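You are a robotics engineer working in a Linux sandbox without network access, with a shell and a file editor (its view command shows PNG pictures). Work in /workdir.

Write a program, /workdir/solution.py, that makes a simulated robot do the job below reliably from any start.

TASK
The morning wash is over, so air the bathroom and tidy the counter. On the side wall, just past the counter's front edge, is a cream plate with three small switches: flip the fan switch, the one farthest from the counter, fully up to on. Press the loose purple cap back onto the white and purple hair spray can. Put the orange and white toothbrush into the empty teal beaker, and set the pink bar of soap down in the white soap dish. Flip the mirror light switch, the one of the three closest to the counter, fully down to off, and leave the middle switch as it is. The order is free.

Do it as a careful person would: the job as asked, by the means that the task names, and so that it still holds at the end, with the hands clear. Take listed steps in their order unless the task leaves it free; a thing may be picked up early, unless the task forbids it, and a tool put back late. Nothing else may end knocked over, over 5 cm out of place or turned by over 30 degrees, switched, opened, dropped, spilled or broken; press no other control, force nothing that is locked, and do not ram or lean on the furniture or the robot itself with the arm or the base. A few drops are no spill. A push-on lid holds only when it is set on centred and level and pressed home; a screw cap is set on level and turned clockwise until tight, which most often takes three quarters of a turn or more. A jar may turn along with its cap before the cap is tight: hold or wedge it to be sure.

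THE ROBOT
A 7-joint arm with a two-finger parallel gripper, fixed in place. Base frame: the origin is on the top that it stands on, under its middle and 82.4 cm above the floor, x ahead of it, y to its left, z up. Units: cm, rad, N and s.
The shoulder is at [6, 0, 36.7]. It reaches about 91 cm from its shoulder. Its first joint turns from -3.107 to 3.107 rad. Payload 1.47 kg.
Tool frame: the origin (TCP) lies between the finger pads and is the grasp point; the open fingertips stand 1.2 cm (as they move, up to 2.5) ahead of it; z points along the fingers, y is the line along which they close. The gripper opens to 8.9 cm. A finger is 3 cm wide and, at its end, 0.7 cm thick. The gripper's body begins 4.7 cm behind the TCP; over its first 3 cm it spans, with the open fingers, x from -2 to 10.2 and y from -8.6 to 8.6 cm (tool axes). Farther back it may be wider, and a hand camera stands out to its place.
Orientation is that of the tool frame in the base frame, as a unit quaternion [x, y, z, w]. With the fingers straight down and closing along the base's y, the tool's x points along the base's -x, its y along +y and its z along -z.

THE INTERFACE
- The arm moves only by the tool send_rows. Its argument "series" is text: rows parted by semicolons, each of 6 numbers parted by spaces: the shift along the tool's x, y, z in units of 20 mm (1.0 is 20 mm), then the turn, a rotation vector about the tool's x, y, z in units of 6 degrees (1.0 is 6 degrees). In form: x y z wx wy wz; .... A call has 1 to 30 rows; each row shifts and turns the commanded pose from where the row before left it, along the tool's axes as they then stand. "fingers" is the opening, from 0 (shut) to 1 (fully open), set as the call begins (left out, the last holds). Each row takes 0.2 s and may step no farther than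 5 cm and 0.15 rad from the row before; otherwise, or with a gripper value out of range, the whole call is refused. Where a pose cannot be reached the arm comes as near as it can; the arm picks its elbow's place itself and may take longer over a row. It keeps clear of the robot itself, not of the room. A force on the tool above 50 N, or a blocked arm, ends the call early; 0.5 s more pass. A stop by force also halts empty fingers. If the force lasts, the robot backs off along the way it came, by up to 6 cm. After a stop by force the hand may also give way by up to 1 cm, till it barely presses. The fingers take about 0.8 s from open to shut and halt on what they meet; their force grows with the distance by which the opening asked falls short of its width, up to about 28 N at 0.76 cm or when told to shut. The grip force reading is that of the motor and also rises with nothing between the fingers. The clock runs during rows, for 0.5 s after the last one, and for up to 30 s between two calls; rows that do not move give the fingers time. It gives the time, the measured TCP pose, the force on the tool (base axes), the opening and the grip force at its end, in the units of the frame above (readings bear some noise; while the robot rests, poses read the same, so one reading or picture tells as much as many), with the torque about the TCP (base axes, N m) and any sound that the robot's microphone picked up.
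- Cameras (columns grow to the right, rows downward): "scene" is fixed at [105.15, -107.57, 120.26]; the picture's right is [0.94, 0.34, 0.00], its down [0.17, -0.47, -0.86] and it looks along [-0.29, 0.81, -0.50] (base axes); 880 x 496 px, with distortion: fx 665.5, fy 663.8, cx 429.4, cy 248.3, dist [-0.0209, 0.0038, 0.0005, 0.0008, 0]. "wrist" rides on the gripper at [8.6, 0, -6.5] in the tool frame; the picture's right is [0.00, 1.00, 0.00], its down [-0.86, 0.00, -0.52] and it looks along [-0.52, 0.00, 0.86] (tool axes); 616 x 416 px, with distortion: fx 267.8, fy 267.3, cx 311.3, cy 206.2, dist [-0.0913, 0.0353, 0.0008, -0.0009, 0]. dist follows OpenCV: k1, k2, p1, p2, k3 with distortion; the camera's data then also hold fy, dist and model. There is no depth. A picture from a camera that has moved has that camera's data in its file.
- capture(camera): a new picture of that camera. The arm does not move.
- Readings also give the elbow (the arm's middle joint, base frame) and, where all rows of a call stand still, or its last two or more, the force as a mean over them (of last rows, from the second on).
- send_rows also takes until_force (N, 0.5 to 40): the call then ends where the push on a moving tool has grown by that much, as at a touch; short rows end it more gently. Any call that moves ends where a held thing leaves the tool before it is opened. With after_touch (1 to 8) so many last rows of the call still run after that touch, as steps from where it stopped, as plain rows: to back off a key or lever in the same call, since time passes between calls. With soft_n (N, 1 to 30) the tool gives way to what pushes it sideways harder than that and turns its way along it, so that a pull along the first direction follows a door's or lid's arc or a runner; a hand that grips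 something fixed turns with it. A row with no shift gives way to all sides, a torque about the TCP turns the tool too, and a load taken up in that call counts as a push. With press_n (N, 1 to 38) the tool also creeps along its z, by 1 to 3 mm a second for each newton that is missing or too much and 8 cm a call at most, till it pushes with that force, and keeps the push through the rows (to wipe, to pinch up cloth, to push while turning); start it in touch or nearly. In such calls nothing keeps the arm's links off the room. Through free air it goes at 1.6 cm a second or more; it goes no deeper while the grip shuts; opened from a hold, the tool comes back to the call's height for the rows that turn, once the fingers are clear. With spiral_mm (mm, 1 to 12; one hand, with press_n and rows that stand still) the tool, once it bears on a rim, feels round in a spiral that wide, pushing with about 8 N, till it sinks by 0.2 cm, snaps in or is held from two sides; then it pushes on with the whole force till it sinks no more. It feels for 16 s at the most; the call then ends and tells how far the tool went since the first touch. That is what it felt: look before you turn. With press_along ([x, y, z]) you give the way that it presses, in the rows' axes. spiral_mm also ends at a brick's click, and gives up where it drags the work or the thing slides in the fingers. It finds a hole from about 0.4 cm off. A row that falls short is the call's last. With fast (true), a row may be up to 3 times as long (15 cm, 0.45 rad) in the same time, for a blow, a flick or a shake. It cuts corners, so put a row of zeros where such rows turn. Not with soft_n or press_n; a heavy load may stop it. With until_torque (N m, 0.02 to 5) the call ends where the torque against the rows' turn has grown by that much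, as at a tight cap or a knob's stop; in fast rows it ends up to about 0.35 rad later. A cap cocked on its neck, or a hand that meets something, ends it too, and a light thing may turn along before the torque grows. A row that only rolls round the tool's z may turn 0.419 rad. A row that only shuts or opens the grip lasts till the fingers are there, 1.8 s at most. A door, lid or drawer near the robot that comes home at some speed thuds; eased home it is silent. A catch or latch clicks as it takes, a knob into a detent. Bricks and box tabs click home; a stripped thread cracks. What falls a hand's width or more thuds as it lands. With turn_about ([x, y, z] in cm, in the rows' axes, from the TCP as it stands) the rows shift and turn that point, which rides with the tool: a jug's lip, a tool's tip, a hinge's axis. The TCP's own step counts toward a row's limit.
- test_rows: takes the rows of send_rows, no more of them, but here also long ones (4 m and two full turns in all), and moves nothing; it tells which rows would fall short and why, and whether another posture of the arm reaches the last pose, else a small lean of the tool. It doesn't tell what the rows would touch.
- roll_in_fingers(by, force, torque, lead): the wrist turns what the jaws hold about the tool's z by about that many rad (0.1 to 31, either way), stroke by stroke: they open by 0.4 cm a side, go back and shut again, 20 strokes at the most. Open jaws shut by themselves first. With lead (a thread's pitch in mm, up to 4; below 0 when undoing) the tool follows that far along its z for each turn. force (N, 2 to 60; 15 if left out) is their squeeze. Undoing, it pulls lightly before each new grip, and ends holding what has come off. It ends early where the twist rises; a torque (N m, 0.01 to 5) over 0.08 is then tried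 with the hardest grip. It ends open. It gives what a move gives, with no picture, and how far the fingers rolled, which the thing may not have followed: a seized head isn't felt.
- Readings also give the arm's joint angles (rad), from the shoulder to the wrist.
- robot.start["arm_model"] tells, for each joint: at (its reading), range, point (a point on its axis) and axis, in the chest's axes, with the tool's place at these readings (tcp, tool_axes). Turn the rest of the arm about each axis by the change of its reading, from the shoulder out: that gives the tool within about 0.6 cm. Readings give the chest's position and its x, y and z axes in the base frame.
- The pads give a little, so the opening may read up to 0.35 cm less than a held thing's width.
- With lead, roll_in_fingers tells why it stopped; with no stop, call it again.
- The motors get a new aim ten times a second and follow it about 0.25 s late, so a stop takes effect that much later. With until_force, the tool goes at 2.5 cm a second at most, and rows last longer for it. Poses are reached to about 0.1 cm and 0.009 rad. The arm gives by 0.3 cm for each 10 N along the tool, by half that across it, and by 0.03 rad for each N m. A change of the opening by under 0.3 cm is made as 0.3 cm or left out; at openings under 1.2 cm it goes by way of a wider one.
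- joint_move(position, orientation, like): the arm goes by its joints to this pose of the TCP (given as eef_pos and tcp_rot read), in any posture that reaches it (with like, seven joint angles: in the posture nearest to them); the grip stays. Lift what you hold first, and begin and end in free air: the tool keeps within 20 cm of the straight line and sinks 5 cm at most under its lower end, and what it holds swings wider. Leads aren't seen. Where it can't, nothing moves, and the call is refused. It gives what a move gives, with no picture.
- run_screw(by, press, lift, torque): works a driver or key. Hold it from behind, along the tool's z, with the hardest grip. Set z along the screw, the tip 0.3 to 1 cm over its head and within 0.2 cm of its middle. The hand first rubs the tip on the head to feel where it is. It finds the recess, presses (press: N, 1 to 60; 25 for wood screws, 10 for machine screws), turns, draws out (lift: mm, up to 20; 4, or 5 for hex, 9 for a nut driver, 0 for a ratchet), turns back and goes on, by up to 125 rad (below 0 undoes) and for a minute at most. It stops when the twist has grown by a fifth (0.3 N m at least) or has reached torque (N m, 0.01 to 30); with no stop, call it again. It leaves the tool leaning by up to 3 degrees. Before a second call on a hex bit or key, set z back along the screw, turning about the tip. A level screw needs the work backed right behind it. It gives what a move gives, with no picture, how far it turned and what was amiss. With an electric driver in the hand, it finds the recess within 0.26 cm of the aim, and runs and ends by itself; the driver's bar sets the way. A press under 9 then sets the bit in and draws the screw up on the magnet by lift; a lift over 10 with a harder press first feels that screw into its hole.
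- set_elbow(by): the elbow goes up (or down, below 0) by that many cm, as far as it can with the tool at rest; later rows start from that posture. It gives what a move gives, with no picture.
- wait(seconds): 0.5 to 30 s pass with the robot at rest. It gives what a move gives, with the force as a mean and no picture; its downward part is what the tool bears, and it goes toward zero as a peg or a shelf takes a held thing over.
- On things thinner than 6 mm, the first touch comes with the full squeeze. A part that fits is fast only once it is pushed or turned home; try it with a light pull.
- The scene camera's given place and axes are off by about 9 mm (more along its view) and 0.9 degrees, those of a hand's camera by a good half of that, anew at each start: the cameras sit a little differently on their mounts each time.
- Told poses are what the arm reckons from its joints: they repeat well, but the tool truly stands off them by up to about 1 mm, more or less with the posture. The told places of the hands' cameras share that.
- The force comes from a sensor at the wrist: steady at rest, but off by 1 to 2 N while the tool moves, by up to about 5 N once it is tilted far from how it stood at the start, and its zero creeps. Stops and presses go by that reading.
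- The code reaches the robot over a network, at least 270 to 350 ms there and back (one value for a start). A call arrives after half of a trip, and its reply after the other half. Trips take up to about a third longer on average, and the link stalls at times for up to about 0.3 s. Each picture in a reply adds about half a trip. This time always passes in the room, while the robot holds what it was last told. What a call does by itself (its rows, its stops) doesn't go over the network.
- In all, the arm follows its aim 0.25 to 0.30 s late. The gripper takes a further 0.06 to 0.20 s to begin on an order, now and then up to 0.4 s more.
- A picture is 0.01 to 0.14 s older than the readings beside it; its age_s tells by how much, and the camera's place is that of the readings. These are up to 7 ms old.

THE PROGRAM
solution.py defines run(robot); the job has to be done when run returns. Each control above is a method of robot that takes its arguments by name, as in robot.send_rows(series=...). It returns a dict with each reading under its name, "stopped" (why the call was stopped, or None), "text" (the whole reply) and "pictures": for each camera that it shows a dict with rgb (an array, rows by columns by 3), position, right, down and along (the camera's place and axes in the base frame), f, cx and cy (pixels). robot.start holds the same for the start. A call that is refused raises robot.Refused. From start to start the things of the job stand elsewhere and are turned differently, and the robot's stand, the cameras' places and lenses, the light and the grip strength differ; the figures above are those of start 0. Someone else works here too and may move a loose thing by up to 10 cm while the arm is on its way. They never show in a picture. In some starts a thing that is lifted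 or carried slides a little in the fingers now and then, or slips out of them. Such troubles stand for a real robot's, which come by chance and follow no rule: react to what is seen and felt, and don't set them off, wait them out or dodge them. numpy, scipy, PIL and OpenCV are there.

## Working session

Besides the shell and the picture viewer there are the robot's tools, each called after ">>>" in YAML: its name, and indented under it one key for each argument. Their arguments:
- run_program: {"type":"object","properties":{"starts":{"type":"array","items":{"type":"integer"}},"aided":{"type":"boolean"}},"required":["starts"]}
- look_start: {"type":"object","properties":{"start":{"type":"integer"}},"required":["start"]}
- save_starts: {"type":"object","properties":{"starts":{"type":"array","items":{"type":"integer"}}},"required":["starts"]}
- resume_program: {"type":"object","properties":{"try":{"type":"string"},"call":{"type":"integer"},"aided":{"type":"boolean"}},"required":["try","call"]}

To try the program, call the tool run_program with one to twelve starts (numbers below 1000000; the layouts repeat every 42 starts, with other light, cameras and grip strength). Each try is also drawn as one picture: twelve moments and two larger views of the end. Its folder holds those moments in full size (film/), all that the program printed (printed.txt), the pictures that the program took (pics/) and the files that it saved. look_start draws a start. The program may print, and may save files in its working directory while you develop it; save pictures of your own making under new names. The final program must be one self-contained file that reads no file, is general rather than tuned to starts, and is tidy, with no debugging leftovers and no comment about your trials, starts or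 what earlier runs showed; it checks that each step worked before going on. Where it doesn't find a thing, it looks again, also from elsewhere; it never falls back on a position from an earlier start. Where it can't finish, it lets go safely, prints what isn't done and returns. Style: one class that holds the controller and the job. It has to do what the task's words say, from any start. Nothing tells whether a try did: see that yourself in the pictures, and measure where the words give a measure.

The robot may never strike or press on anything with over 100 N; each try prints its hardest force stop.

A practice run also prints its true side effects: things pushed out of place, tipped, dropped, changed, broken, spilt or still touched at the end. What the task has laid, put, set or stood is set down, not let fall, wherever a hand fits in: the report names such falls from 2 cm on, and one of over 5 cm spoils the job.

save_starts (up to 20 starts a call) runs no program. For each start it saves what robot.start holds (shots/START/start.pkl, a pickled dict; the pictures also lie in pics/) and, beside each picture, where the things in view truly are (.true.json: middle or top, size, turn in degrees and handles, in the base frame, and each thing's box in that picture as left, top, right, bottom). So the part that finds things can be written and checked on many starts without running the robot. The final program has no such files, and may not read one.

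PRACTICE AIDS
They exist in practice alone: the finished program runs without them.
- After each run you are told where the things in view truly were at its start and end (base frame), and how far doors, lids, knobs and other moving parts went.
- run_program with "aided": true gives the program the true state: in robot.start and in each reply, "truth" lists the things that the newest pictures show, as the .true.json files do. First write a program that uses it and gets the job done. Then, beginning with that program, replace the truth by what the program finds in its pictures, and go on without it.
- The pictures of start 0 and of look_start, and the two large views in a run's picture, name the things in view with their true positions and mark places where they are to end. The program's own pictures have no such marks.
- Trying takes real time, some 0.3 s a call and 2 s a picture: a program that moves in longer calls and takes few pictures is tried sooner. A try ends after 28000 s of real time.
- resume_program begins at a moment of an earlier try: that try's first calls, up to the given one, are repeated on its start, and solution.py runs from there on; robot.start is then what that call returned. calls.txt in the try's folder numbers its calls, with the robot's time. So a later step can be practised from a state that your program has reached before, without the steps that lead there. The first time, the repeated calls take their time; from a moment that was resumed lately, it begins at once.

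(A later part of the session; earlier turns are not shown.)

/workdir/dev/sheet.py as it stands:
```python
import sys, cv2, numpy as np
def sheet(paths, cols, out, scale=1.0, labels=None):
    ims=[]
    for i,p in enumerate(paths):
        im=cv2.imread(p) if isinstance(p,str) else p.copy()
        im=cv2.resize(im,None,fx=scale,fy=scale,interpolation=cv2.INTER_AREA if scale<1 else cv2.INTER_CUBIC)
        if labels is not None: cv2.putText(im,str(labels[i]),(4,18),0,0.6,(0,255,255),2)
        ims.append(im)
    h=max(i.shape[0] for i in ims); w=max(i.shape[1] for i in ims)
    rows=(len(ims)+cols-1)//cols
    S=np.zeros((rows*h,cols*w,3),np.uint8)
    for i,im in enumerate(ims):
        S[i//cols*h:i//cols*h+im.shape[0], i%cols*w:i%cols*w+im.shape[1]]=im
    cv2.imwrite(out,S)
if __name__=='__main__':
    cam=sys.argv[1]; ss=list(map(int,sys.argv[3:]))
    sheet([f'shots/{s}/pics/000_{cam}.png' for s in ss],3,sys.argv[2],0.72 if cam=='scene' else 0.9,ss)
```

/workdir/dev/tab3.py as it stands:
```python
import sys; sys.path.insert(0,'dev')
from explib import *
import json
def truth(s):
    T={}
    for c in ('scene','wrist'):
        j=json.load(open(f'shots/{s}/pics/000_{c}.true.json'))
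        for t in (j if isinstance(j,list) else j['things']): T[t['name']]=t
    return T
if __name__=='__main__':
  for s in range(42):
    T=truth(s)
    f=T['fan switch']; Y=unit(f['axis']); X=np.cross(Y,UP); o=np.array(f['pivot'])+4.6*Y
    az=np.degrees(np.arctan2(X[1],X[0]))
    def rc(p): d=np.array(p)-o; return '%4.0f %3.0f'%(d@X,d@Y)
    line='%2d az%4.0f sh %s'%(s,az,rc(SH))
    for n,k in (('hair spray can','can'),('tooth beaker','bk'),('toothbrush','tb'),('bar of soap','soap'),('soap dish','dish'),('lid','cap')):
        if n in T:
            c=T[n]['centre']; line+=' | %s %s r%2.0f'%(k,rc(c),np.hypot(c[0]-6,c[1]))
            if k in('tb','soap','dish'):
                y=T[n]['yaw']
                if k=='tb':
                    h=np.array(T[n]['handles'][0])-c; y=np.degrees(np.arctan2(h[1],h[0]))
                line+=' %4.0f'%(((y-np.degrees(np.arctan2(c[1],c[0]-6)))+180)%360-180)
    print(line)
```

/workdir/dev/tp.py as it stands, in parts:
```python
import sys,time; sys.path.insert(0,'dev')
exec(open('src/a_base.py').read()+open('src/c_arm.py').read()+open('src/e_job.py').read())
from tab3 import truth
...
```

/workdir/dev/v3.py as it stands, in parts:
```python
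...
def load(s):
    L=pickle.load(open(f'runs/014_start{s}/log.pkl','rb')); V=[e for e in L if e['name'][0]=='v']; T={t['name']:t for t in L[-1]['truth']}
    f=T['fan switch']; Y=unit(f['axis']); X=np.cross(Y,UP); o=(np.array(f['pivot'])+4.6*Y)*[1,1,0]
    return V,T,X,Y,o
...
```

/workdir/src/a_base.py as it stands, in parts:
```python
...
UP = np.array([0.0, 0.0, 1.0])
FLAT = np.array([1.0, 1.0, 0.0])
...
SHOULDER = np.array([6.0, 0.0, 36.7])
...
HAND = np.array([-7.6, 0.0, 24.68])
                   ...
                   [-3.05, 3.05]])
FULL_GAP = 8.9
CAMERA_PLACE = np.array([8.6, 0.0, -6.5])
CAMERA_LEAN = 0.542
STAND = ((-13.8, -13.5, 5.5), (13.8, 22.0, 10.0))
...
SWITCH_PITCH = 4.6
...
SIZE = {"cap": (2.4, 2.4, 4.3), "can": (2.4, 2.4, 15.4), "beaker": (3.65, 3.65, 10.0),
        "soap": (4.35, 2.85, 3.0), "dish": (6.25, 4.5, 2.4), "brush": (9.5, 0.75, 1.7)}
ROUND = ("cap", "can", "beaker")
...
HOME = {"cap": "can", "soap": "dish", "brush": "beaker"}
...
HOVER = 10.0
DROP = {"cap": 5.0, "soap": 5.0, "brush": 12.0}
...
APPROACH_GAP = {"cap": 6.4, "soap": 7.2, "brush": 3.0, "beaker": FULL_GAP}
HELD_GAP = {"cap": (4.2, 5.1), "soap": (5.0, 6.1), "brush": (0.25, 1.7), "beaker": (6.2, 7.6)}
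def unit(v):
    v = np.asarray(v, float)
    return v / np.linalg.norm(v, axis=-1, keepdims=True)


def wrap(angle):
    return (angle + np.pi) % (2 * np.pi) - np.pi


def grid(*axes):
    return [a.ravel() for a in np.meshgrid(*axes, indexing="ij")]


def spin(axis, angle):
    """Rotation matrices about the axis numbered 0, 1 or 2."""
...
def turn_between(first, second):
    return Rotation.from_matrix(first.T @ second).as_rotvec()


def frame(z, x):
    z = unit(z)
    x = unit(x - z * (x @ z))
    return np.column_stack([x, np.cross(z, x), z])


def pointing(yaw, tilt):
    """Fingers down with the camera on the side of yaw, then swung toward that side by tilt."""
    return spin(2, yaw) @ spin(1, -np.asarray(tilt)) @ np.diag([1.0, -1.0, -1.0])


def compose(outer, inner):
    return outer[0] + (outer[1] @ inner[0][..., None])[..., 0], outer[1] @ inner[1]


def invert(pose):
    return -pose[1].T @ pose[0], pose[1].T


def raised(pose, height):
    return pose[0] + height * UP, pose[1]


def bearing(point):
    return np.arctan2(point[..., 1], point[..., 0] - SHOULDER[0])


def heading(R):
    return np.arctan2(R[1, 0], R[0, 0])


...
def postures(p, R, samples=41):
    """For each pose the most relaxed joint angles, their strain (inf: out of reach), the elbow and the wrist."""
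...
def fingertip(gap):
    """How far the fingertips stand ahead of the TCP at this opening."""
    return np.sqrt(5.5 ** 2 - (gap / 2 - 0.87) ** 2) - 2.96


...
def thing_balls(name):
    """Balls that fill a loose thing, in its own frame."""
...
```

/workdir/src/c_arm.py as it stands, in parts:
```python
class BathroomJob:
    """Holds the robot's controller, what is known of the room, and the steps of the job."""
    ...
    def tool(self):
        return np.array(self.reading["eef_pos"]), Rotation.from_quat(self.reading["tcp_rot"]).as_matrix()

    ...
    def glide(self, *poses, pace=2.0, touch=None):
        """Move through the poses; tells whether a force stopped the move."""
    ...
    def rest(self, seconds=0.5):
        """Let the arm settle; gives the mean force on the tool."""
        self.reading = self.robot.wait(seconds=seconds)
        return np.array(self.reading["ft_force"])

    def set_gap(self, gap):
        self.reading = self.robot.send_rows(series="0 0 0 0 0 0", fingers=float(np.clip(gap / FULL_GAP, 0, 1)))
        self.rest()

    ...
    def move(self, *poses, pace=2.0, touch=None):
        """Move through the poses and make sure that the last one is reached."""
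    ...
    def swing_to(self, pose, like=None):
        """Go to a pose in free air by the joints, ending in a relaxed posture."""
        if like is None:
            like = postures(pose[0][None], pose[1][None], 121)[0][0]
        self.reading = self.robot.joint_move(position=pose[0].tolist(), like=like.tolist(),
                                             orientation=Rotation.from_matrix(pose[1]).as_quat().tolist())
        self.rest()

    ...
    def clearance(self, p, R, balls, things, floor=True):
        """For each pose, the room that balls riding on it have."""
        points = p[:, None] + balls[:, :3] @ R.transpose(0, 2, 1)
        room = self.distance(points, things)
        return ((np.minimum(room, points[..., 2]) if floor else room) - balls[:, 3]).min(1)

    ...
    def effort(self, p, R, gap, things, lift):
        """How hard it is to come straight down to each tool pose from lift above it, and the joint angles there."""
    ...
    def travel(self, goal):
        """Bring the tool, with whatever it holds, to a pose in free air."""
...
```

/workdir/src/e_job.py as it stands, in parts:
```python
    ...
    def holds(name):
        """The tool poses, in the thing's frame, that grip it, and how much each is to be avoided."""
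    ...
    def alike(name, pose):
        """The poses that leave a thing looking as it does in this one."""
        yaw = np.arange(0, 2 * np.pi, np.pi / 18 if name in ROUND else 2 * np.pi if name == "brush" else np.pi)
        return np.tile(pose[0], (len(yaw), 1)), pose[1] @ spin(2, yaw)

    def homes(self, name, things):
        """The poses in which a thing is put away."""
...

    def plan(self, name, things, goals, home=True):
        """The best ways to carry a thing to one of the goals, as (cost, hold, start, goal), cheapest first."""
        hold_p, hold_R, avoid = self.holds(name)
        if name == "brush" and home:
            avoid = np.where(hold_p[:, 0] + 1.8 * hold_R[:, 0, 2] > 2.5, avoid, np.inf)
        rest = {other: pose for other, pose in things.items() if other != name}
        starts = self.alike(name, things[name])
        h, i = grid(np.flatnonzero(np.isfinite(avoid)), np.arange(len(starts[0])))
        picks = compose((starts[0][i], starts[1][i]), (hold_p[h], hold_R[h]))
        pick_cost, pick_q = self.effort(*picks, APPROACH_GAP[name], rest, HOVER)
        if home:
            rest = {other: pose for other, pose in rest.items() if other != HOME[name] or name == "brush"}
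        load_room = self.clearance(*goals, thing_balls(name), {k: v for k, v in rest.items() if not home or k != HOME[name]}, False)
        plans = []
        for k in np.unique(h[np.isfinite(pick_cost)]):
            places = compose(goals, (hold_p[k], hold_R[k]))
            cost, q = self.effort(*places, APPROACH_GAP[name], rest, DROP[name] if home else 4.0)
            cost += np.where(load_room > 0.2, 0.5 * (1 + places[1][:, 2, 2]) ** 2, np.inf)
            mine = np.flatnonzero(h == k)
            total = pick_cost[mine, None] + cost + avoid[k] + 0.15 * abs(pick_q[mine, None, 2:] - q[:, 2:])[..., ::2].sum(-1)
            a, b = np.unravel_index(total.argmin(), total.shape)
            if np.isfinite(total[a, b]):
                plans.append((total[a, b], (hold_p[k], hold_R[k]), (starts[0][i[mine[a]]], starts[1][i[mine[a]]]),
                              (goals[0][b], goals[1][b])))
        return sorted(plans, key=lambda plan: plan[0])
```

```bash
cd /workdir && python3 - <<'E'
s=open('src/e_job.py').read()
i=s.index('    def plan(self, name')
s=s[:i]+'''    def placings(self, name, things, goals, hold, home):
        """How hard it is to set a thing, held in this way, down at each of the goals, and the joint angles there."""
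        around = {other: pose for other, pose in things.items() if other != name}
        beside = {other: pose for other, pose in around.items() if not home or other != HOME[name]}
        places = compose(goals, hold)
        cost, q = self.effort(*places, APPROACH_GAP[name], around if name == "brush" else beside,
                              DROP[name] if home else 4.0)
        fits = self.clearance(*goals, thing_balls(name), beside, floor=False) > 0.2
        return np.where(fits, cost + 0.5 * (1 + places[1][:, 2, 2]) ** 2, np.inf), q

    def plan(self, name, things, goals=None):
        """The ways to carry a thing to one of the goals, or home, as (cost, hold, start, goal), cheapest first."""
        home = goals is None
        goals = self.homes(name, things) if home else goals
        hold_p, hold_R, avoid = self.holds(name)
        if name == "brush" and home:
            avoid = np.where(hold_p[:, 0] + 1.8 * hold_R[:, 0, 2] > 2.5, avoid, np.inf)
        starts = self.alike(name, things[name])
        h, i = grid(np.flatnonzero(np.isfinite(avoid)), np.arange(len(starts[0])))
        picks = compose((starts[0][i], starts[1][i]), (hold_p[h], hold_R[h]))
        around = {other: pose for other, pose in things.items() if other != name}
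        pick_cost, pick_q = self.effort(*picks, APPROACH_GAP[name], around, HOVER)
        pick_cost += avoid[h]
        plans = []
        for k in list(dict.fromkeys(h[n] for n in np.argsort(pick_cost) if np.isfinite(pick_cost[n])))[:24]:
            hold = hold_p[k], hold_R[k]
            cost, q = self.placings(name, things, goals, hold, home)
            mine = np.flatnonzero(h == k)
            total = pick_cost[mine, None] + cost + self.wrist_travel(pick_q[mine, None], q)
            a, b = np.unravel_index(total.argmin(), total.shape)
            if np.isfinite(total[a, b]):
                start = starts[0][i[mine[a]]], starts[1][i[mine[a]]]
                plans.append((total[a, b], hold, start, (goals[0][b], goals[1][b])))
        return sorted(plans, key=lambda plan: plan[0])

    @staticmethod
    def wrist_travel(first, second):
        return 0.15 * abs(first - second)[..., 2::2].sum(-1)

    def cost(self, name, things, goals=None):
        plans = self.plan(name, things, goals)
        return plans[0][0] if plans else np.inf

    # ---- Taking and setting down ----

    def nearest_alike(self, name, pose, wanted):
        """The pose that looks like this one and is turned most nearly as wanted."""
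        yaw = turn_between(pose[1], wanted)[2]
        yaw = yaw if name in ROUND else 0 if name == "brush" else np.pi * np.round(yaw / np.pi)
        return pose[0], pose[1] @ spin(2, yaw)

    def disturbed(self, before):
        """Whether any thing now stands clearly elsewhere than it did."""
        for name, (p, R) in before.items():
            if name != self.held:
                now = self.nearest_alike(name, self.things[name], R)
                if np.linalg.norm(now[0] - p) > 0.9 or np.linalg.norm(turn_between(R, now[1])) > 0.2:
                    return True
        return False

    def take(self, name, goals=None):
        """Grip a thing so that it can be set down at one of the goals, or at home. Gives the goal that was chosen."""
        for _ in range(5):
            plans = self.plan(name, self.things, goals)
            if not plans:
                raise RuntimeError(f"there is no way to take the {name}")
            _, hold, start, goal = plans[0]
            planned = dict(self.things)
            self.set_gap(APPROACH_GAP[name])
            self.travel(raised(compose(start, hold), HOVER))
            for height in (4.5, 0.0):
                seen = self.look(name)
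                if not seen or self.disturbed(planned):
                    break
                start = self.nearest_alike(name, self.things[name], start[1])
                over = raised(compose(start, hold), height)
                self.move((over[0] * FLAT + self.tool[0][2] * UP, over[1]), over, pace=0.5, touch=6)
            else:
                self.set_gap(0)
                low, high = HELD_GAP[name]
                if low < self.gap < high:
                    self.held, self.grip = name, compose(invert(self.tool), start)
                    return goal
                self.set_gap(APPROACH_GAP[name])
                seen = False
            self.glide(raised(self.tool, HOVER - 4))
            if not seen:
                self.find(name)
        raise RuntimeError(f"the {name} could not be gripped")

    def check_held(self):
        name = self.held
        if not HELD_GAP[name][0] < self.gap < HELD_GAP[name][1]:
            self.held = None
            raise RuntimeError(f"the {name} slipped out of the fingers")

    def bring_home(self, name):
        """Carry the held thing to just over its home. Gives the pose in which it is to end."""
        for _ in range(4):
            goals = self.homes(name, self.things)
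            cost, q = self.placings(name, self.things, goals, invert(self.grip), True)
            cost += self.wrist_travel(np.array(self.reading["joint angles"]), q)
            if not np.isfinite(cost.min()):
                break
            goal = goals[0][cost.argmin()], goals[1][cost.argmin()]
            planned = dict(self.things)
            self.travel(raised(compose(goal, invert(self.grip)), DROP[name]))
            self.check_held()
            self.sight(HOME[name])
            self.check_held()
            if not self.disturbed(planned):
                old = planned[HOME[name]]
                new = self.nearest_alike(HOME[name], self.things[HOME[name]], old[1])
                goal = compose(new, compose(invert(old), goal))
                self.measure_grip()
                self.move(raised(compose(goal, invert(self.grip)), DROP[name]))
                return goal
        raise RuntimeError(f"there is no way to bring the {name} home")

    def lower(self, goal, touch=3.0):
        """Lower the held thing till it bears on something. Gives how far over the goal that was."""
        place = compose(goal, invert(self.grip))
        near = self.tool[0][2] < place[0][2] + 1.3
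        if (near or not self.glide(raised(place, 1.2), pace=0.4, touch=touch + 1)):
            self.glide(raised(place, -1.2), pace=0.12, touch=touch)
        self.check_held()
        return self.tool[0][2] - place[0][2]

    def let_go(self, extra=1.6):
        """Open the fingers a little and leave the thing where it is."""
        name, self.held = self.held, None
        self.things[name] = compose(self.tool, self.grip)
        self.set_gap(self.gap + extra)

    def withdraw(self, height):
        """Rise from a thing, leaning in toward the base where the arm is too short to go straight up."""
        p, R = self.tool
        self.glide((p + 3.5 * UP, R), pace=0.6)
        self.glide((p + height * UP, R))

    # ---- The steps of the job ----

    def put_soap_in_dish(self):
        self.take("soap")
        self.move(raised(self.tool, 3), pace=0.6)
        goal = self.bring_home("soap")
        height = self.lower(goal)
        self.note("soap down", height)
        self.let_go(0.9)
        self.withdraw(8)

    def put_brush_in_beaker(self):
        self.take("brush")
        self.move(raised(self.tool, 3), pace=0.6)
        goal = self.bring_home("brush")
        height = self.lower(goal, 2.5)
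        self.note("brush down", height)
        self.let_go(2.0)
        p, R = self.tool
        self.glide((p - 5 * R[:, 2], R), pace=0.6)
        self.glide(raised(self.tool, 8))

    def put_cap_on_can(self):
        self.take("cap")
        self.move(raised(self.tool, 3), pace=0.6)
        goal = self.bring_home("cap")
        place = compose(goal, invert(self.grip))
        self.glide(raised(place, 2.0), pace=0.4, touch=4)
        unloaded = self.rest(1.5)[2]
        height = self.lower(goal)
        self.note("cap down", height)
        for push in (16, 23, 30):
            seat = self.tool
            self.glide(raised(seat, -4), pace=0.15, touch=push)
            self.note("pushed", self.tool[0] - seat[0])
            self.glide(raised(self.tool, 0.9), pace=0.2)
            weight = unloaded - self.rest(1.5)[2]
            self.note("weight", weight)
            self.lower(goal, 2.5)
            if weight > 0.55:
                break
        self.let_go()
        self.withdraw(8)

    def lever_push(self, lever, way):
        """The tool's pose with the shut fingers' edge level with the pivot, ready to push the lever up (1) or down (-1)."""
        origin, axes = self.room
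        spot = origin + axes @ [-1.5, SWITCH_PITCH * lever, self.switch_height]
        yaw, pitch = grid(np.linspace(0, 1, 6), np.linspace(0, 0.32, 5))
        R = pointing(heading(axes) + yaw * wrap(bearing(spot) - heading(axes)), np.pi / 2 - pitch)
        p = spot - R @ [1.5 * way, 0, fingertip(0)]
        corners = p[:, None] + np.array([(x, y, fingertip(0)) for x in (-1.5, 1.5) for y in (-0.7, 0.7)]) @ R.transpose(0, 2, 1)
        room = -((corners - origin) @ axes[:, 0]).max(1)
        cost = postures(p + 1.5 * UP, R, 121)[1] + postures(p - 1.5 * UP, R, 121)[1] - 4 * room
        return (p[cost.argmin()], R[cost.argmin()]) if np.isfinite(cost.min()) else None

    def push_lever(self, pose, way):
        back = -pose[1][:, 2] * FLAT
        start = raised(pose, -1.9 * way)
        self.set_gap(0)
        self.travel((start[0] + 12 * back, start[1]))
        self.move((start[0] + 2.5 * back, start[1]))
        self.glide(start, pace=0.3, touch=8)
        self.glide(raised(pose, 0.3 * way), pace=0.12, touch=8)
        self.glide((self.tool[0] + 4 * back - 0.3 * way * UP, pose[1]), pace=0.6)
        self.glide((self.tool[0] + 14 * back, pose[1]))

    def graze_lever(self, lever, way, aside):
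        """Flip a lever that only the outer corner of a fingertip reaches, with the arm at full stretch."""
        origin, axes = self.room
        self.set_gap(5.2)
        corner = np.array([-1.5, self.gap / 2 + 0.6, fingertip(self.gap)])
        off_axis = corner * FLAT
        line = unit((HAND[2] + corner[2]) * UP + unit(off_axis) * (np.linalg.norm(off_axis) - HAND[0]))
        toward = unit((origin + axes @ [-2.05, SWITCH_PITCH * lever + aside, 0] - SHOULDER) * FLAT)

        def stretched(height, distance):
            rise = self.switch_height + way * height - SHOULDER[2]
            ray = toward * np.sqrt(distance ** 2 - rise ** 2) + rise * UP
            R = frame(ray, UP - axes[:, 1]) @ frame(line, np.array([1.0, 0, 0])).T
            return SHOULDER + ray - R @ corner, R

        self.travel(stretched(-2.0, 80))
        self.swing_to(stretched(-2.0, 86))
        self.glide(*[stretched(-2.0, d) for d in (90, 92, 93, 93.6)], pace=0.6)
        for _ in range(5):
            self.glide(stretched(-2.0, FULL_STRETCH + 0.1), pace=0.07)
            if np.linalg.norm(compose(self.tool, (corner, np.eye(3)))[0] - SHOULDER) > FULL_STRETCH - 0.02:
                break
        self.note("stretch", np.linalg.norm(compose(self.tool, (corner, np.eye(3)))[0] - SHOULDER), self.reading["joint angles"])
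        self.glide(*[stretched(h, FULL_STRETCH + 0.1) for h in np.linspace(-1.9, 0.8, 25)], touch=15)
        self.glide(*[stretched(0.8, d) for d in (93, 90, 84, 76)], pace=1.5)

    def flip(self, lever, way):
        """Flip the lever numbered 1 (nearest the counter) or -1 (farthest from it) up (1) or down (-1)."""
        for aside in (0.6, 0.85, 0.35, 0.6, 1.1, 0.1):
            if self.lever_state(lever) == way:
                return
            pose = self.lever_push(lever, way)
            if pose is None:
                self.graze_lever(lever, way, aside)
            else:
                self.push_lever(pose, way)
        if self.lever_state(lever) != way:
            raise RuntimeError("the lever did not go over")

    def run(self):
        self.survey()
        for step in (lambda: self.flip(1, -1), lambda: self.flip(-1, 1), self.put_cap_on_can, self.put_soap_in_dish,
                     self.put_brush_in_beaker):
            try:
                step()
            except RuntimeError as error:
                print("failed:", error)
                self.set_gap(self.gap + 1)
                self.held = None
                self.relax()
                self.look(None)
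        self.relax()


def run(robot):
    BathroomJob(robot).run()
'''
open('src/e_job.py','w').write(s)
s=open('src/a_base.py').read()
s=s.replace('FULL_GAP = 8.9\n','FULL_GAP = 8.9\nFULL_STRETCH = 94.0\n')
open('src/a_base.py','w').write(s)
E
cat > dev/stub.py <<'E'

import pickle, traceback
np.set_printoptions(precision=2,suppress=True,linewidth=170)
NAMES={'hair spray can':'can','tooth beaker':'beaker','toothbrush':'brush','bar of soap':'soap','soap dish':'dish','lid':'cap'}
class Dev(BathroomJob):
    log=[]; T={}
    def note(s,*a): print('%.0f'%s.reading['clock'],*[np.round(v,2) if not isinstance(v,str) else v for v in a],end=' | ')
    def take_truth(s,tr):
        for t in tr:
            s.T[t['name']]=t
            if t['name'] in NAMES:
                k=NAMES[t['name']]
                if k==s.held:
                    e=compose(s.tool,s.grip); c=e[0]+e[1][:,2]*SIZE[k][2]/2; d=(np.array(t['centre'])-c)
                    if np.linalg.norm(d)>.25: s.note('SLID',k,d,t['tilt'],np.degrees(np.arccos(e[1][2,2])))
                    continue
                new=(np.array(t['centre'])*FLAT+t['foot_top_z'][0]*UP*(t['foot_top_z'][0]>.5),spin(2,np.radians(t['yaw'])))
                if k in s.things and np.linalg.norm(new[0]-s.things[k][0])>.6: s.note('MOVED',k,new[0]-s.things[k][0],t['tilt'],'tcp dist',np.linalg.norm(s.tool[0]-new[0]))
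                s.things[k]=new
    def survey(s):
        s.take_truth(s.robot.start['truth']); f=s.T['fan switch']; Y=unit(f['axis']); X=np.cross(Y,UP); o=(np.array(f['pivot'])+4.6*Y)*FLAT
        s.room=(o,np.column_stack([X,Y,UP])); s.switch_height=32.6; s.things['cap']=(o-14.6*X+40*Y,np.eye(3))
        s.swing_to((SHOULDER*FLAT+40*X+45*UP,pointing(heading(s.room[1]),.4)))
    def look(s,name):
        r=s.robot.capture(camera='wrist'); s.take_truth(r['truth'])
        s.log.append(dict(name=name,pic=r['pictures']['wrist'],tool=s.tool,gap=s.gap,held=s.held,grip=s.grip,truth=r['truth'],q=s.reading['joint angles'])); return True
    def find(s,name): s.look(name)
    def sight(s,name): s.look(name)
    def measure_grip(s): pass
    def lever_state(s,lever):
        s.look('lever'); return 1 if s.T['mirror light switch' if lever==1 else 'fan switch']['now']>0 else -1
    def check_held(s):
        try: BathroomJob.check_held(s)
        except RuntimeError: s.note('LOST',s.gap,s.tool[0]); raise
    def relax(s): s.note('relax'); BathroomJob.relax(s)
    def let_go(s,*a): s.look('release'); BathroomJob.let_go(s,*a)
def run(robot):
    j=Dev(robot)
    try: j.run()
    finally: pickle.dump(j.log,open('log.pkl','wb'))
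E
cat src/a_base.py src/c_arm.py src/e_job.py dev/stub.py > solution.py; python3 -c "import solution"
```

```text
(no output)
```

>>> run_program:
  starts: [0,5,15]
  aided: true

```text
start 0: the program ran to its end; ended at 397 s after 240 calls; force stops 0; side effects: none; picture: runs/018_start0/film.png
truly, at the start (base frame, cm): fan switch middle [92.0, 40.2, 32.0], turned to -26.0 degrees (shut -26.0, open 26.0); hair spray can middle [55.7, 42.7, 7.7], turned -50.0 degrees; toothbrush middle [41.1, 31.0, 0.8], turned 63.0 degrees; tooth beaker middle [65.1, 61.3, 5.0], turned -33.0 degrees; bar of soap middle [20.3, 23.1, 1.5], turned 139.0 degrees; soap dish middle [32.5, 38.2, 1.2], turned 45.0 degrees; mirror light switch middle [85.5, 46.7, 33.2], turned to 26.0 degrees (shut -26.0, open 26.0)
truly, at the end (base frame, cm): fan switch middle [92.0, 40.2, 33.2], turned to 25.4 degrees (shut -26.0, open 26.0); hair spray can middle [55.5, 42.5, 7.7], turned -50.0 degrees; toothbrush middle [49.1, 50.9, 0.8], turned 90.0 degrees; tooth beaker middle [65.1, 61.3, 5.0], turned -33.0 degrees; bar of soap middle [32.6, 38.2, 2.4], turned -134.0 degrees; soap dish middle [32.5, 38.2, 1.2], turned 45.0 degrees; mirror light switch middle [85.5, 46.7, 33.2], turned to 26.0 degrees (shut -26.0, open 26.0); lid middle [55.5, 42.5, 14.4], turned 28.0 degrees; hairbrush middle [24.0, 44.6, 2.0], turned 49.0 degrees
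truly, parts that move: fan switch turns from -26 (shut) to 26 (open) degrees: -26 at the start, -26 to 25.5 on the way, 25.4 at the end; mirror light switch turns from -26 (shut) to 26 (open) degrees: 26 at the start, 26 to 26 on the way, 26 at the end; ceiling light switch turns from -26 (shut) to 26 (open) degrees: 26 at the start, 26 to 26 on the way, 26 at the end; top right drawer slides from 0 (shut) to 420 (open) mm: 0 at the start, 0 to 0 on the way, 0 at the end; middle right drawer slides from 0 (shut) to 420 (open) mm: 0 at the start, 0 to 0 on the way, 0 at the end; shampoo bottle flip lid turns from 0 (shut) to 150 (open) degrees: -0 at the start, -0 to -0 on the way, -0 at the end
failed: the arm fell short of its aim
25 relax | 64 stretch 94.01 [ 0.58  1.52 -0.83  0.4  -2.84  0.6  -1.88] | 120 SLID cap [-0.14 -0.19  0.57] 0 0.12 | 137 cap down -0.52 | 142 pushed [-0.04  0.03 -0.13] | 147 weight 1.5 | 152 SLID cap [-0.15 -0.18  0.58] 1 0.11 | 172 MOVED cap [-67.75   0.42  -3.47] 0 tcp dist 38.14 | 172 MOVED cap [67.5 -0.6  4.1] 0 tcp dist 40.28 | 177 MOVED soap [-7.   3.1  0. ] 0 tcp dist 10.64 | 177 MOVED cap [-67.5   0.6  -4.1] 0 tcp dist 37.72 | 177 MOVED cap [67.5 -0.6  4.1] 0 tcp dist 40.6 | 189 MOVED cap [-67.5   0.6  -4.1] 0 tcp dist 29.73 | 229 MOVED cap [67.5 -0.6  4.1] 0 tcp dist 24.51 | 252 soap down 0.06 | failed: the hand met something on its way
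380 relax | 389 MOVED brush [ 8.  19.6  0. ] 0 tcp dist 40.08 | 389 relax |

start 5: the program ran to its end; ended at 296 s after 168 calls; force stops 0; side effects: none; picture: runs/018_start5/film.png
truly, at the start (base frame, cm): fan switch middle [88.4, 29.6, 32.0], turned to -26.0 degrees (shut -26.0, open 26.0); hair spray can middle [55.9, 40.2, 7.7], turned 29.0 degrees; toothbrush middle [46.4, 26.4, 0.8], turned -174.0 degrees; tooth beaker middle [40.1, 45.0, 5.0], turned -166.0 degrees; bar of soap middle [24.3, 4.1, 1.5], turned -39.0 degrees; soap dish middle [29.0, 27.6, 1.2], turned 45.0 degrees; mirror light switch middle [81.9, 36.1, 33.2], turned to 26.0 degrees (shut -26.0, open 26.0)
truly, at the end (base frame, cm): fan switch middle [88.4, 29.6, 33.2], turned to 26.0 degrees (shut -26.0, open 26.0); hair spray can middle [55.9, 40.1, 7.7], turned 28.0 degrees; toothbrush middle [40.8, 46.7, 9.0], turned 66.0 degrees; tooth beaker middle [40.1, 45.0, 5.0], turned -166.0 degrees; bar of soap middle [29.0, 27.7, 2.4], turned 45.0 degrees; soap dish middle [29.0, 27.6, 1.2], turned 45.0 degrees; mirror light switch middle [81.9, 36.1, 32.0], turned to -26.0 degrees (shut -26.0, open 26.0); lid middle [55.9, 40.1, 14.4], turned 34.0 degrees; hair dryer plug middle [47.3, 68.6, 19.6], turned -45.0 degrees; hairbrush middle [20.4, 34.0, 2.0], turned 49.0 degrees; hair dryer middle [7.8, 45.4, 2.6], turned -9.0 degrees; hair dryer cord middle [27.9, 61.2, 1.8]
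truly, parts that move: fan switch turns from -26 (shut) to 26 (open) degrees: -26 at the start, -26 to 26 on the way, 26 at the end; mirror light switch turns from -26 (shut) to 26 (open) degrees: 26 at the start, -26 to 26 on the way, -26 at the end; ceiling light switch turns from -26 (shut) to 26 (open) degrees: 26 at the start, 26 to 26 on the way, 26 at the end; top right drawer slides from 0 (shut) to 420 (open) mm: 0 at the start, 0 to 0 on the way, 0 at the end; middle right drawer slides from 0 (shut) to 420 (open) mm: 0 at the start, 0 to 0 on the way, 0 at the end; right cupboard door turns from 0 (shut) to 105 (open) degrees: 0 at the start, 0 to 0 on the way, 0 at the end; toothbrush button slides from 0 (shut) to 2 (open) mm: -0 at the start, -0 to -0 on the way, -0 at the end
40 relax | 136 cap down 0.07 | 140 pushed [ 0.24  0.2  -0.07] | 146 weight 0.9 | 207 soap down 0.04 | 274 brush down -0.29 | 284 relax |

start 15: the program ran to its end; ended at 295 s after 171 calls; force stops 0; side effects: none; picture: runs/018_start15/film.png
truly, at the start (base frame, cm): fan switch middle [33.1, -84.9, 32.0], turned to -26.0 degrees (shut -26.0, open 26.0); hair spray can middle [46.1, -52.4, 7.7], turned -107.0 degrees; toothbrush middle [28.9, -47.6, 0.8], turned -60.0 degrees; tooth beaker middle [61.7, -48.8, 5.0], turned -34.0 degrees; bar of soap middle [8.4, -21.4, 1.5], turned -63.0 degrees; soap dish middle [48.3, -37.0, 1.2], turned -145.0 degrees; mirror light switch middle [39.7, -78.4, 33.2], turned to 26.0 degrees (shut -26.0, open 26.0)
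truly, at the end (base frame, cm): fan switch middle [33.1, -84.9, 33.2], turned to 26.0 degrees (shut -26.0, open 26.0); hair spray can middle [46.0, -52.2, 7.7], turned -106.0 degrees; toothbrush middle [55.9, -54.5, 9.0], turned -62.0 degrees; tooth beaker middle [55.3, -52.8, 5.0], turned -36.0 degrees; bar of soap middle [48.3, -37.1, 2.4], turned 35.0 degrees; soap dish middle [48.3, -37.0, 1.2], turned -145.0 degrees; mirror light switch middle [39.7, -78.4, 32.0], turned to -26.0 degrees (shut -26.0, open 26.0); lid middle [46.0, -52.2, 14.4], turned -56.0 degrees; hair dryer plug middle [72.1, -43.8, 19.6], turned -135.0 degrees; hairbrush middle [37.5, -16.9, 2.0], turned -41.0 degrees; hair dryer middle [49.0, -4.2, 2.6], turned -99.0 degrees; hair dryer cord middle [64.7, -24.4, 1.8]
truly, parts that move: fan switch turns from -26 (shut) to 26 (open) degrees: -26 at the start, -26 to 26 on the way, 26 at the end; mirror light switch turns from -26 (shut) to 26 (open) degrees: 26 at the start, -26 to 26 on the way, -26 at the end; ceiling light switch turns from -26 (shut) to 26 (open) degrees: 26 at the start, 26 to 26 on the way, 26 at the end; top right drawer slides from 0 (shut) to 420 (open) mm: 0 at the start, 0 to 0 on the way, 0 at the end; middle right drawer slides from 0 (shut) to 420 (open) mm: 0 at the start, 0 to 0 on the way, 0 at the end
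80 MOVED beaker [-6.4 -4.   0. ] 0 tcp dist 16.5 | 133 cap down 0.08 | 137 pushed [ 0.03 -0.02 -0.15] | 142 weight 1.4 | 205 soap down 0.03 | 273 brush down -0.3 | 284 relax |
```

View /workdir/runs/018_start0/film.png

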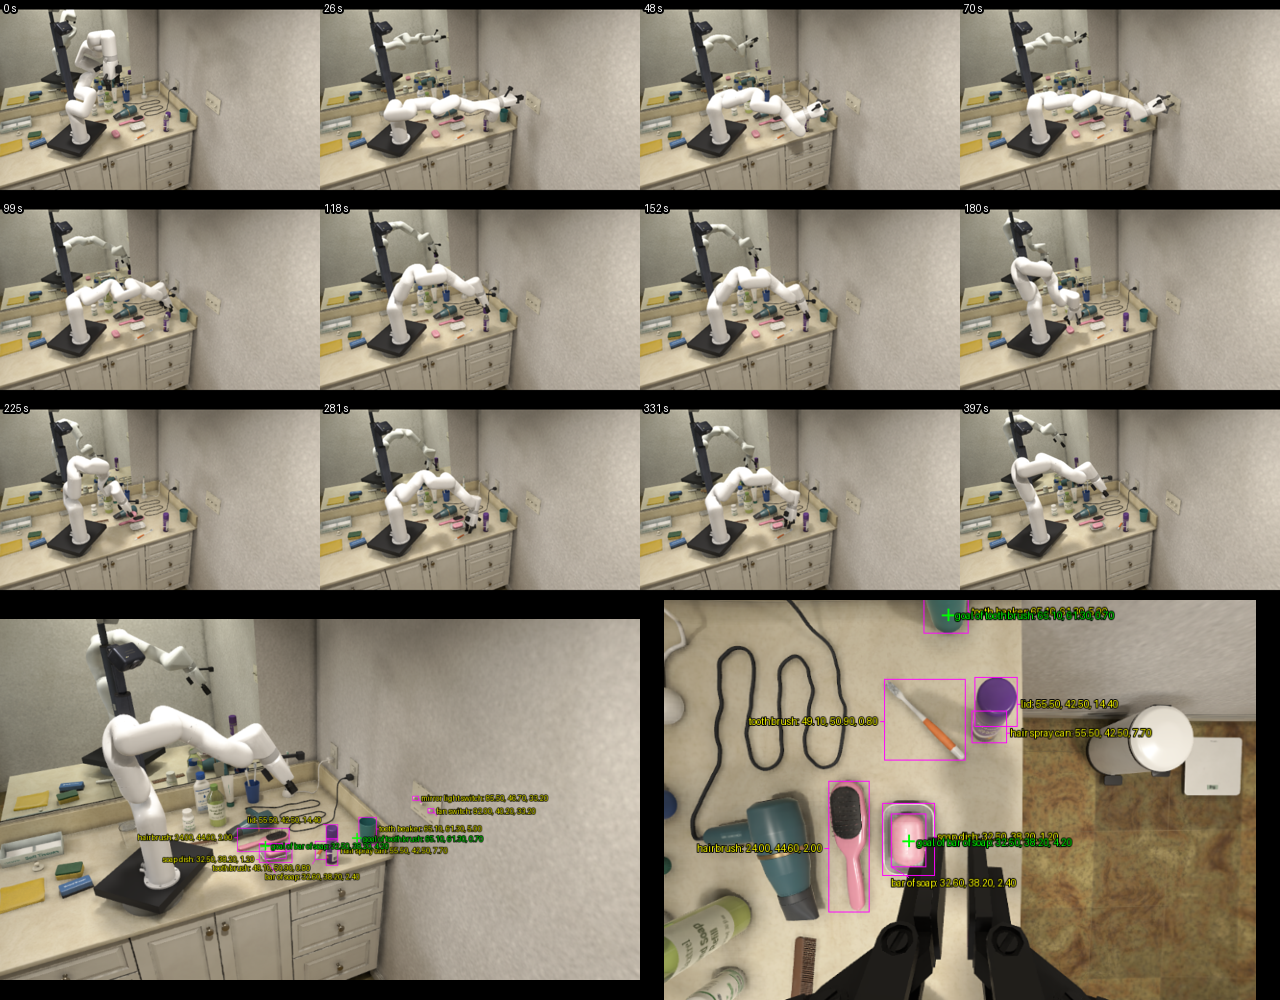

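```bash
cd /workdir && head -22 runs/018_start0/calls.txt | tr '\n' ';'; echo; tail -45 runs/018_start0/calls.txt | tr '\n' ';'; python3 -c "
import sys; sys.path.insert(0,'dev')
from sheet import *
import pickle,cv2
np.set_printoptions(precision=2,suppress=True)
L=pickle.load(open('runs/018_start0/log.pkl','rb'))
print()
for e in L: print(e['name'],e['held'],e['tool'][0],e['tool'][1][:,2],e['gap'],np.array(e['q']),[(t['centre'],t['tilt']) for t in e['truth'] if t['name']=='toothbrush'])
sheet([cv2.cvtColor(e['pic']['rgb'],cv2.COLOR_RGB2BGR) for e in L if e['name']!='lever'],4,'view/a.png',.75,None)
"
```

```text
1 3.7 s joint_move;2 5.0 s wait;3 5.4 s capture;4 7.4 s send_rows;5 8.8 s wait;6 9.1 s test_rows;7 9.4 s test_rows;8 14.8 s send_rows;9 16.2 s wait;10 18.2 s send_rows;11 19.5 s wait;12 20.6 s send_rows;13 21.9 s wait;14 23.3 s send_rows;15 24.7 s wait;16 25.8 s send_rows;17 27.1 s wait;18 30.7 s send_rows;19 32.1 s wait;20 36.5 s joint_move;21 37.8 s wait;22 38.1 s capture;
196 332.5 s capture;197 335.8 s send_rows;198 337.1 s wait;199 338.8 s send_rows;200 340.1 s wait;201 341.6 s send_rows;202 342.9 s wait;203 344.3 s send_rows;204 345.7 s wait;205 346.0 s capture;206 347.6 s send_rows;207 348.9 s wait;208 349.3 s test_rows;209 349.6 s test_rows;210 352.8 s send_rows;211 354.1 s wait;212 354.5 s capture;213 358.2 s send_rows;214 359.5 s wait;215 359.8 s capture;216 363.1 s send_rows;217 364.5 s wait;218 366.2 s send_rows;219 367.5 s wait;220 369.3 s send_rows;221 370.6 s wait;222 371.1 s test_rows;223 371.4 s test_rows;224 376.0 s send_rows;225 377.5 s wait;226 378.8 s send_rows;227 380.1 s wait;228 381.2 s send_rows;229 382.6 s wait;230 384.7 s send_rows;231 386.0 s wait;232 387.9 s joint_move;233 389.3 s wait;234 389.6 s capture;235 390.8 s send_rows;236 392.1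 s wait;237 393.2 s send_rows;238 394.5 s wait;239 395.6 s joint_move;240 396.9 s wait;
lever None [34.29 28.3  44.95] [ 0.28  0.28 -0.92] 8.89 [ 0.77 -0.58  0.01  2.36  0.01  0.96 -0.01] [([41.1, 31.0, 0.8], 0)]
None None [58.71 29.43 36.14] [ 0.42  0.24 -0.88] 1.01 [ 0.44  0.12  0.07  2.   -0.01  0.53  0.  ] [([41.1, 31.0, 0.8], 0)]
lever None [58.71 29.43 36.14] [ 0.42  0.24 -0.88] 1.01 [ 0.44  0.12  0.07  2.   -0.01  0.53  0.  ] [([41.1, 31.0, 0.8], 0)]
lever None [71.3  31.85 35.7 ] [0.78 0.54 0.31] 5.14 [ 1.28  0.95 -1.    1.93 -2.96  1.27 -1.75] [([41.1, 31.0, 0.8], 0)]
cap None [50.9  62.19 14.14] [ 0.17  0.3  -0.94] 6.37 [ 0.77  1.08  0.28  1.07 -0.29  0.68  0.02] [([41.1, 31.0, 0.8], 0)]
cap None [50.89 62.21  8.54] [ 0.17  0.3  -0.94] 6.37 [ 0.79  1.19  0.26  1.03 -0.31  0.6   0.02] [([41.1, 31.0, 0.8], 0)]
can cap [55.61 42.66 21.25] [ 0.26  0.22 -0.94] 4.51 [ 0.52  0.54  0.21  1.77 -0.21  0.5   0.15] [([41.1, 31.0, 0.8], 0)]
release cap [55.72 42.65 15.64] [ 0.26  0.22 -0.94] 4.72 [ 0.55  0.65  0.17  1.78 -0.24  0.38  0.18] [([41.1, 31.0, 0.8], 0)]
soap None [20.15 23.2  13.17] [-0.21  0.18 -0.96] 7.24 [ 0.58 -0.19  0.37  2.92  0.77  0.51  0.96] [([41.1, 31.0, 0.8], 0)]
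soap None [20.06 23.24  7.67] [-0.21  0.18 -0.96] 7.24 [0.6  0.12 0.39 2.85 1.02 0.28 0.71] [([41.1, 31.0, 0.8], 0)]
soap None [12.41 26.92 13.3 ] [ 0.5  -0.4  -0.77] 7.24 [ 0.99  0.23  0.68  2.52 -0.69  1.11  2.9 ] [([41.1, 31.0, 0.8], 0)]
soap None [12.41 26.9  13.24] [ 0.5  -0.41 -0.76] 7.24 [ 0.98  0.24  0.69  2.51 -0.68  1.13  2.9 ] [([41.1, 31.0, 0.8], 0)]
soap None [12.39 26.94  7.81] [ 0.5  -0.41 -0.77] 7.24 [ 1.04  0.44  0.59  2.48 -0.85  1.07  3.06] [([41.1, 31.0, 0.8], 0)]
dish soap [31.7  37.53  9.18] [ 0.45  0.46 -0.77] 5.39 [ 2.03  0.64 -0.86  2.39  2.87  0.32 -2.21] [([41.1, 31.0, 0.8], 0)]
dish soap [31.67 37.55  9.12] [ 0.45  0.46 -0.76] 5.39 [ 1.08  0.59  0.03  2.67  0.29 -0.82  0.04] [([41.1, 31.0, 0.8], 0)]
release soap [31.69 37.39  4.22] [ 0.45  0.46 -0.76] 5.39 [ 1.07  0.8   0.04  2.58  0.27 -0.93  0.07] [([41.1, 31.0, 0.8], 0)]
brush None [43.41 35.38 13.01] [-0.16 -0.31 -0.94] 3.04 [ 0.87  0.67 -0.09  1.66 -0.06  1.15 -0.27] [([41.1, 31.0, 0.8], 0)]
brush None [43.29 35.47  7.51] [-0.16 -0.3  -0.94] 3.04 [ 0.86  0.77 -0.07  1.67 -0.06  1.04 -0.27] [([41.1, 31.0, 0.8], 0)]
brush None [43.4  35.4   8.96] [-0.15 -0.31 -0.94] 3.01 [ 0.85  0.74 -0.07  1.67 -0.07  1.07 -0.26] [([41.1, 31.2, 0.8], 0)]
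brush None [43.46 35.64 13.03] [-0.16 -0.3  -0.94] 3.01 [ 0.85  0.67 -0.06  1.65 -0.06  1.16 -0.25] [([41.1, 31.2, 0.8], 0)]
brush None [43.45 35.61  7.61] [-0.16 -0.3  -0.94] 3.01 [ 0.84  0.77 -0.05  1.66 -0.06  1.05 -0.25] [([41.1, 31.2, 0.8], 0)]
brush None [43.54 35.66  9.25] [-0.16 -0.31 -0.94] 3.01 [ 0.84  0.74 -0.04  1.65 -0.08  1.09 -0.24] [([40.9, 31.4, 0.8], 0)]
brush None [42.67 34.93 13.04] [-0.15 -0.31 -0.94] 3.01 [ 0.84  0.63 -0.04  1.71 -0.09  1.13 -0.26] [([40.9, 31.4, 0.8], 0)]
brush None [42.6  35.02  7.51] [-0.15 -0.31 -0.94] 3.01 [ 0.83  0.74 -0.03  1.71 -0.1   1.02 -0.25] [([40.9, 31.4, 0.8], 0)]
brush None [42.58 34.95  9.05] [-0.15 -0.31 -0.94] 3.01 [ 0.82  0.71 -0.02  1.71 -0.1   1.05 -0.25] [([41.1, 31.3, 0.8], 11)]
brush None [43.32 35.74 13.01] [-0.15 -0.31 -0.94] 3.01 [ 0.84  0.67 -0.04  1.66 -0.08  1.15 -0.25] [([41.1, 31.3, 0.8], 11)]
brush None [43.41 35.76  7.57] [-0.15 -0.31 -0.94] 3.01 [ 0.84  0.78 -0.04  1.65 -0.09  1.05 -0.24] [([41.1, 31.3, 0.8], 11)]
None None [41.75 34.86 35.99] [ 0.34  0.33 -0.88] 1.01 [ 0.81 -0.22 -0.03  2.38 -0.02  0.49  0.01] [([49.1, 50.9, 0.8], 0)]
```

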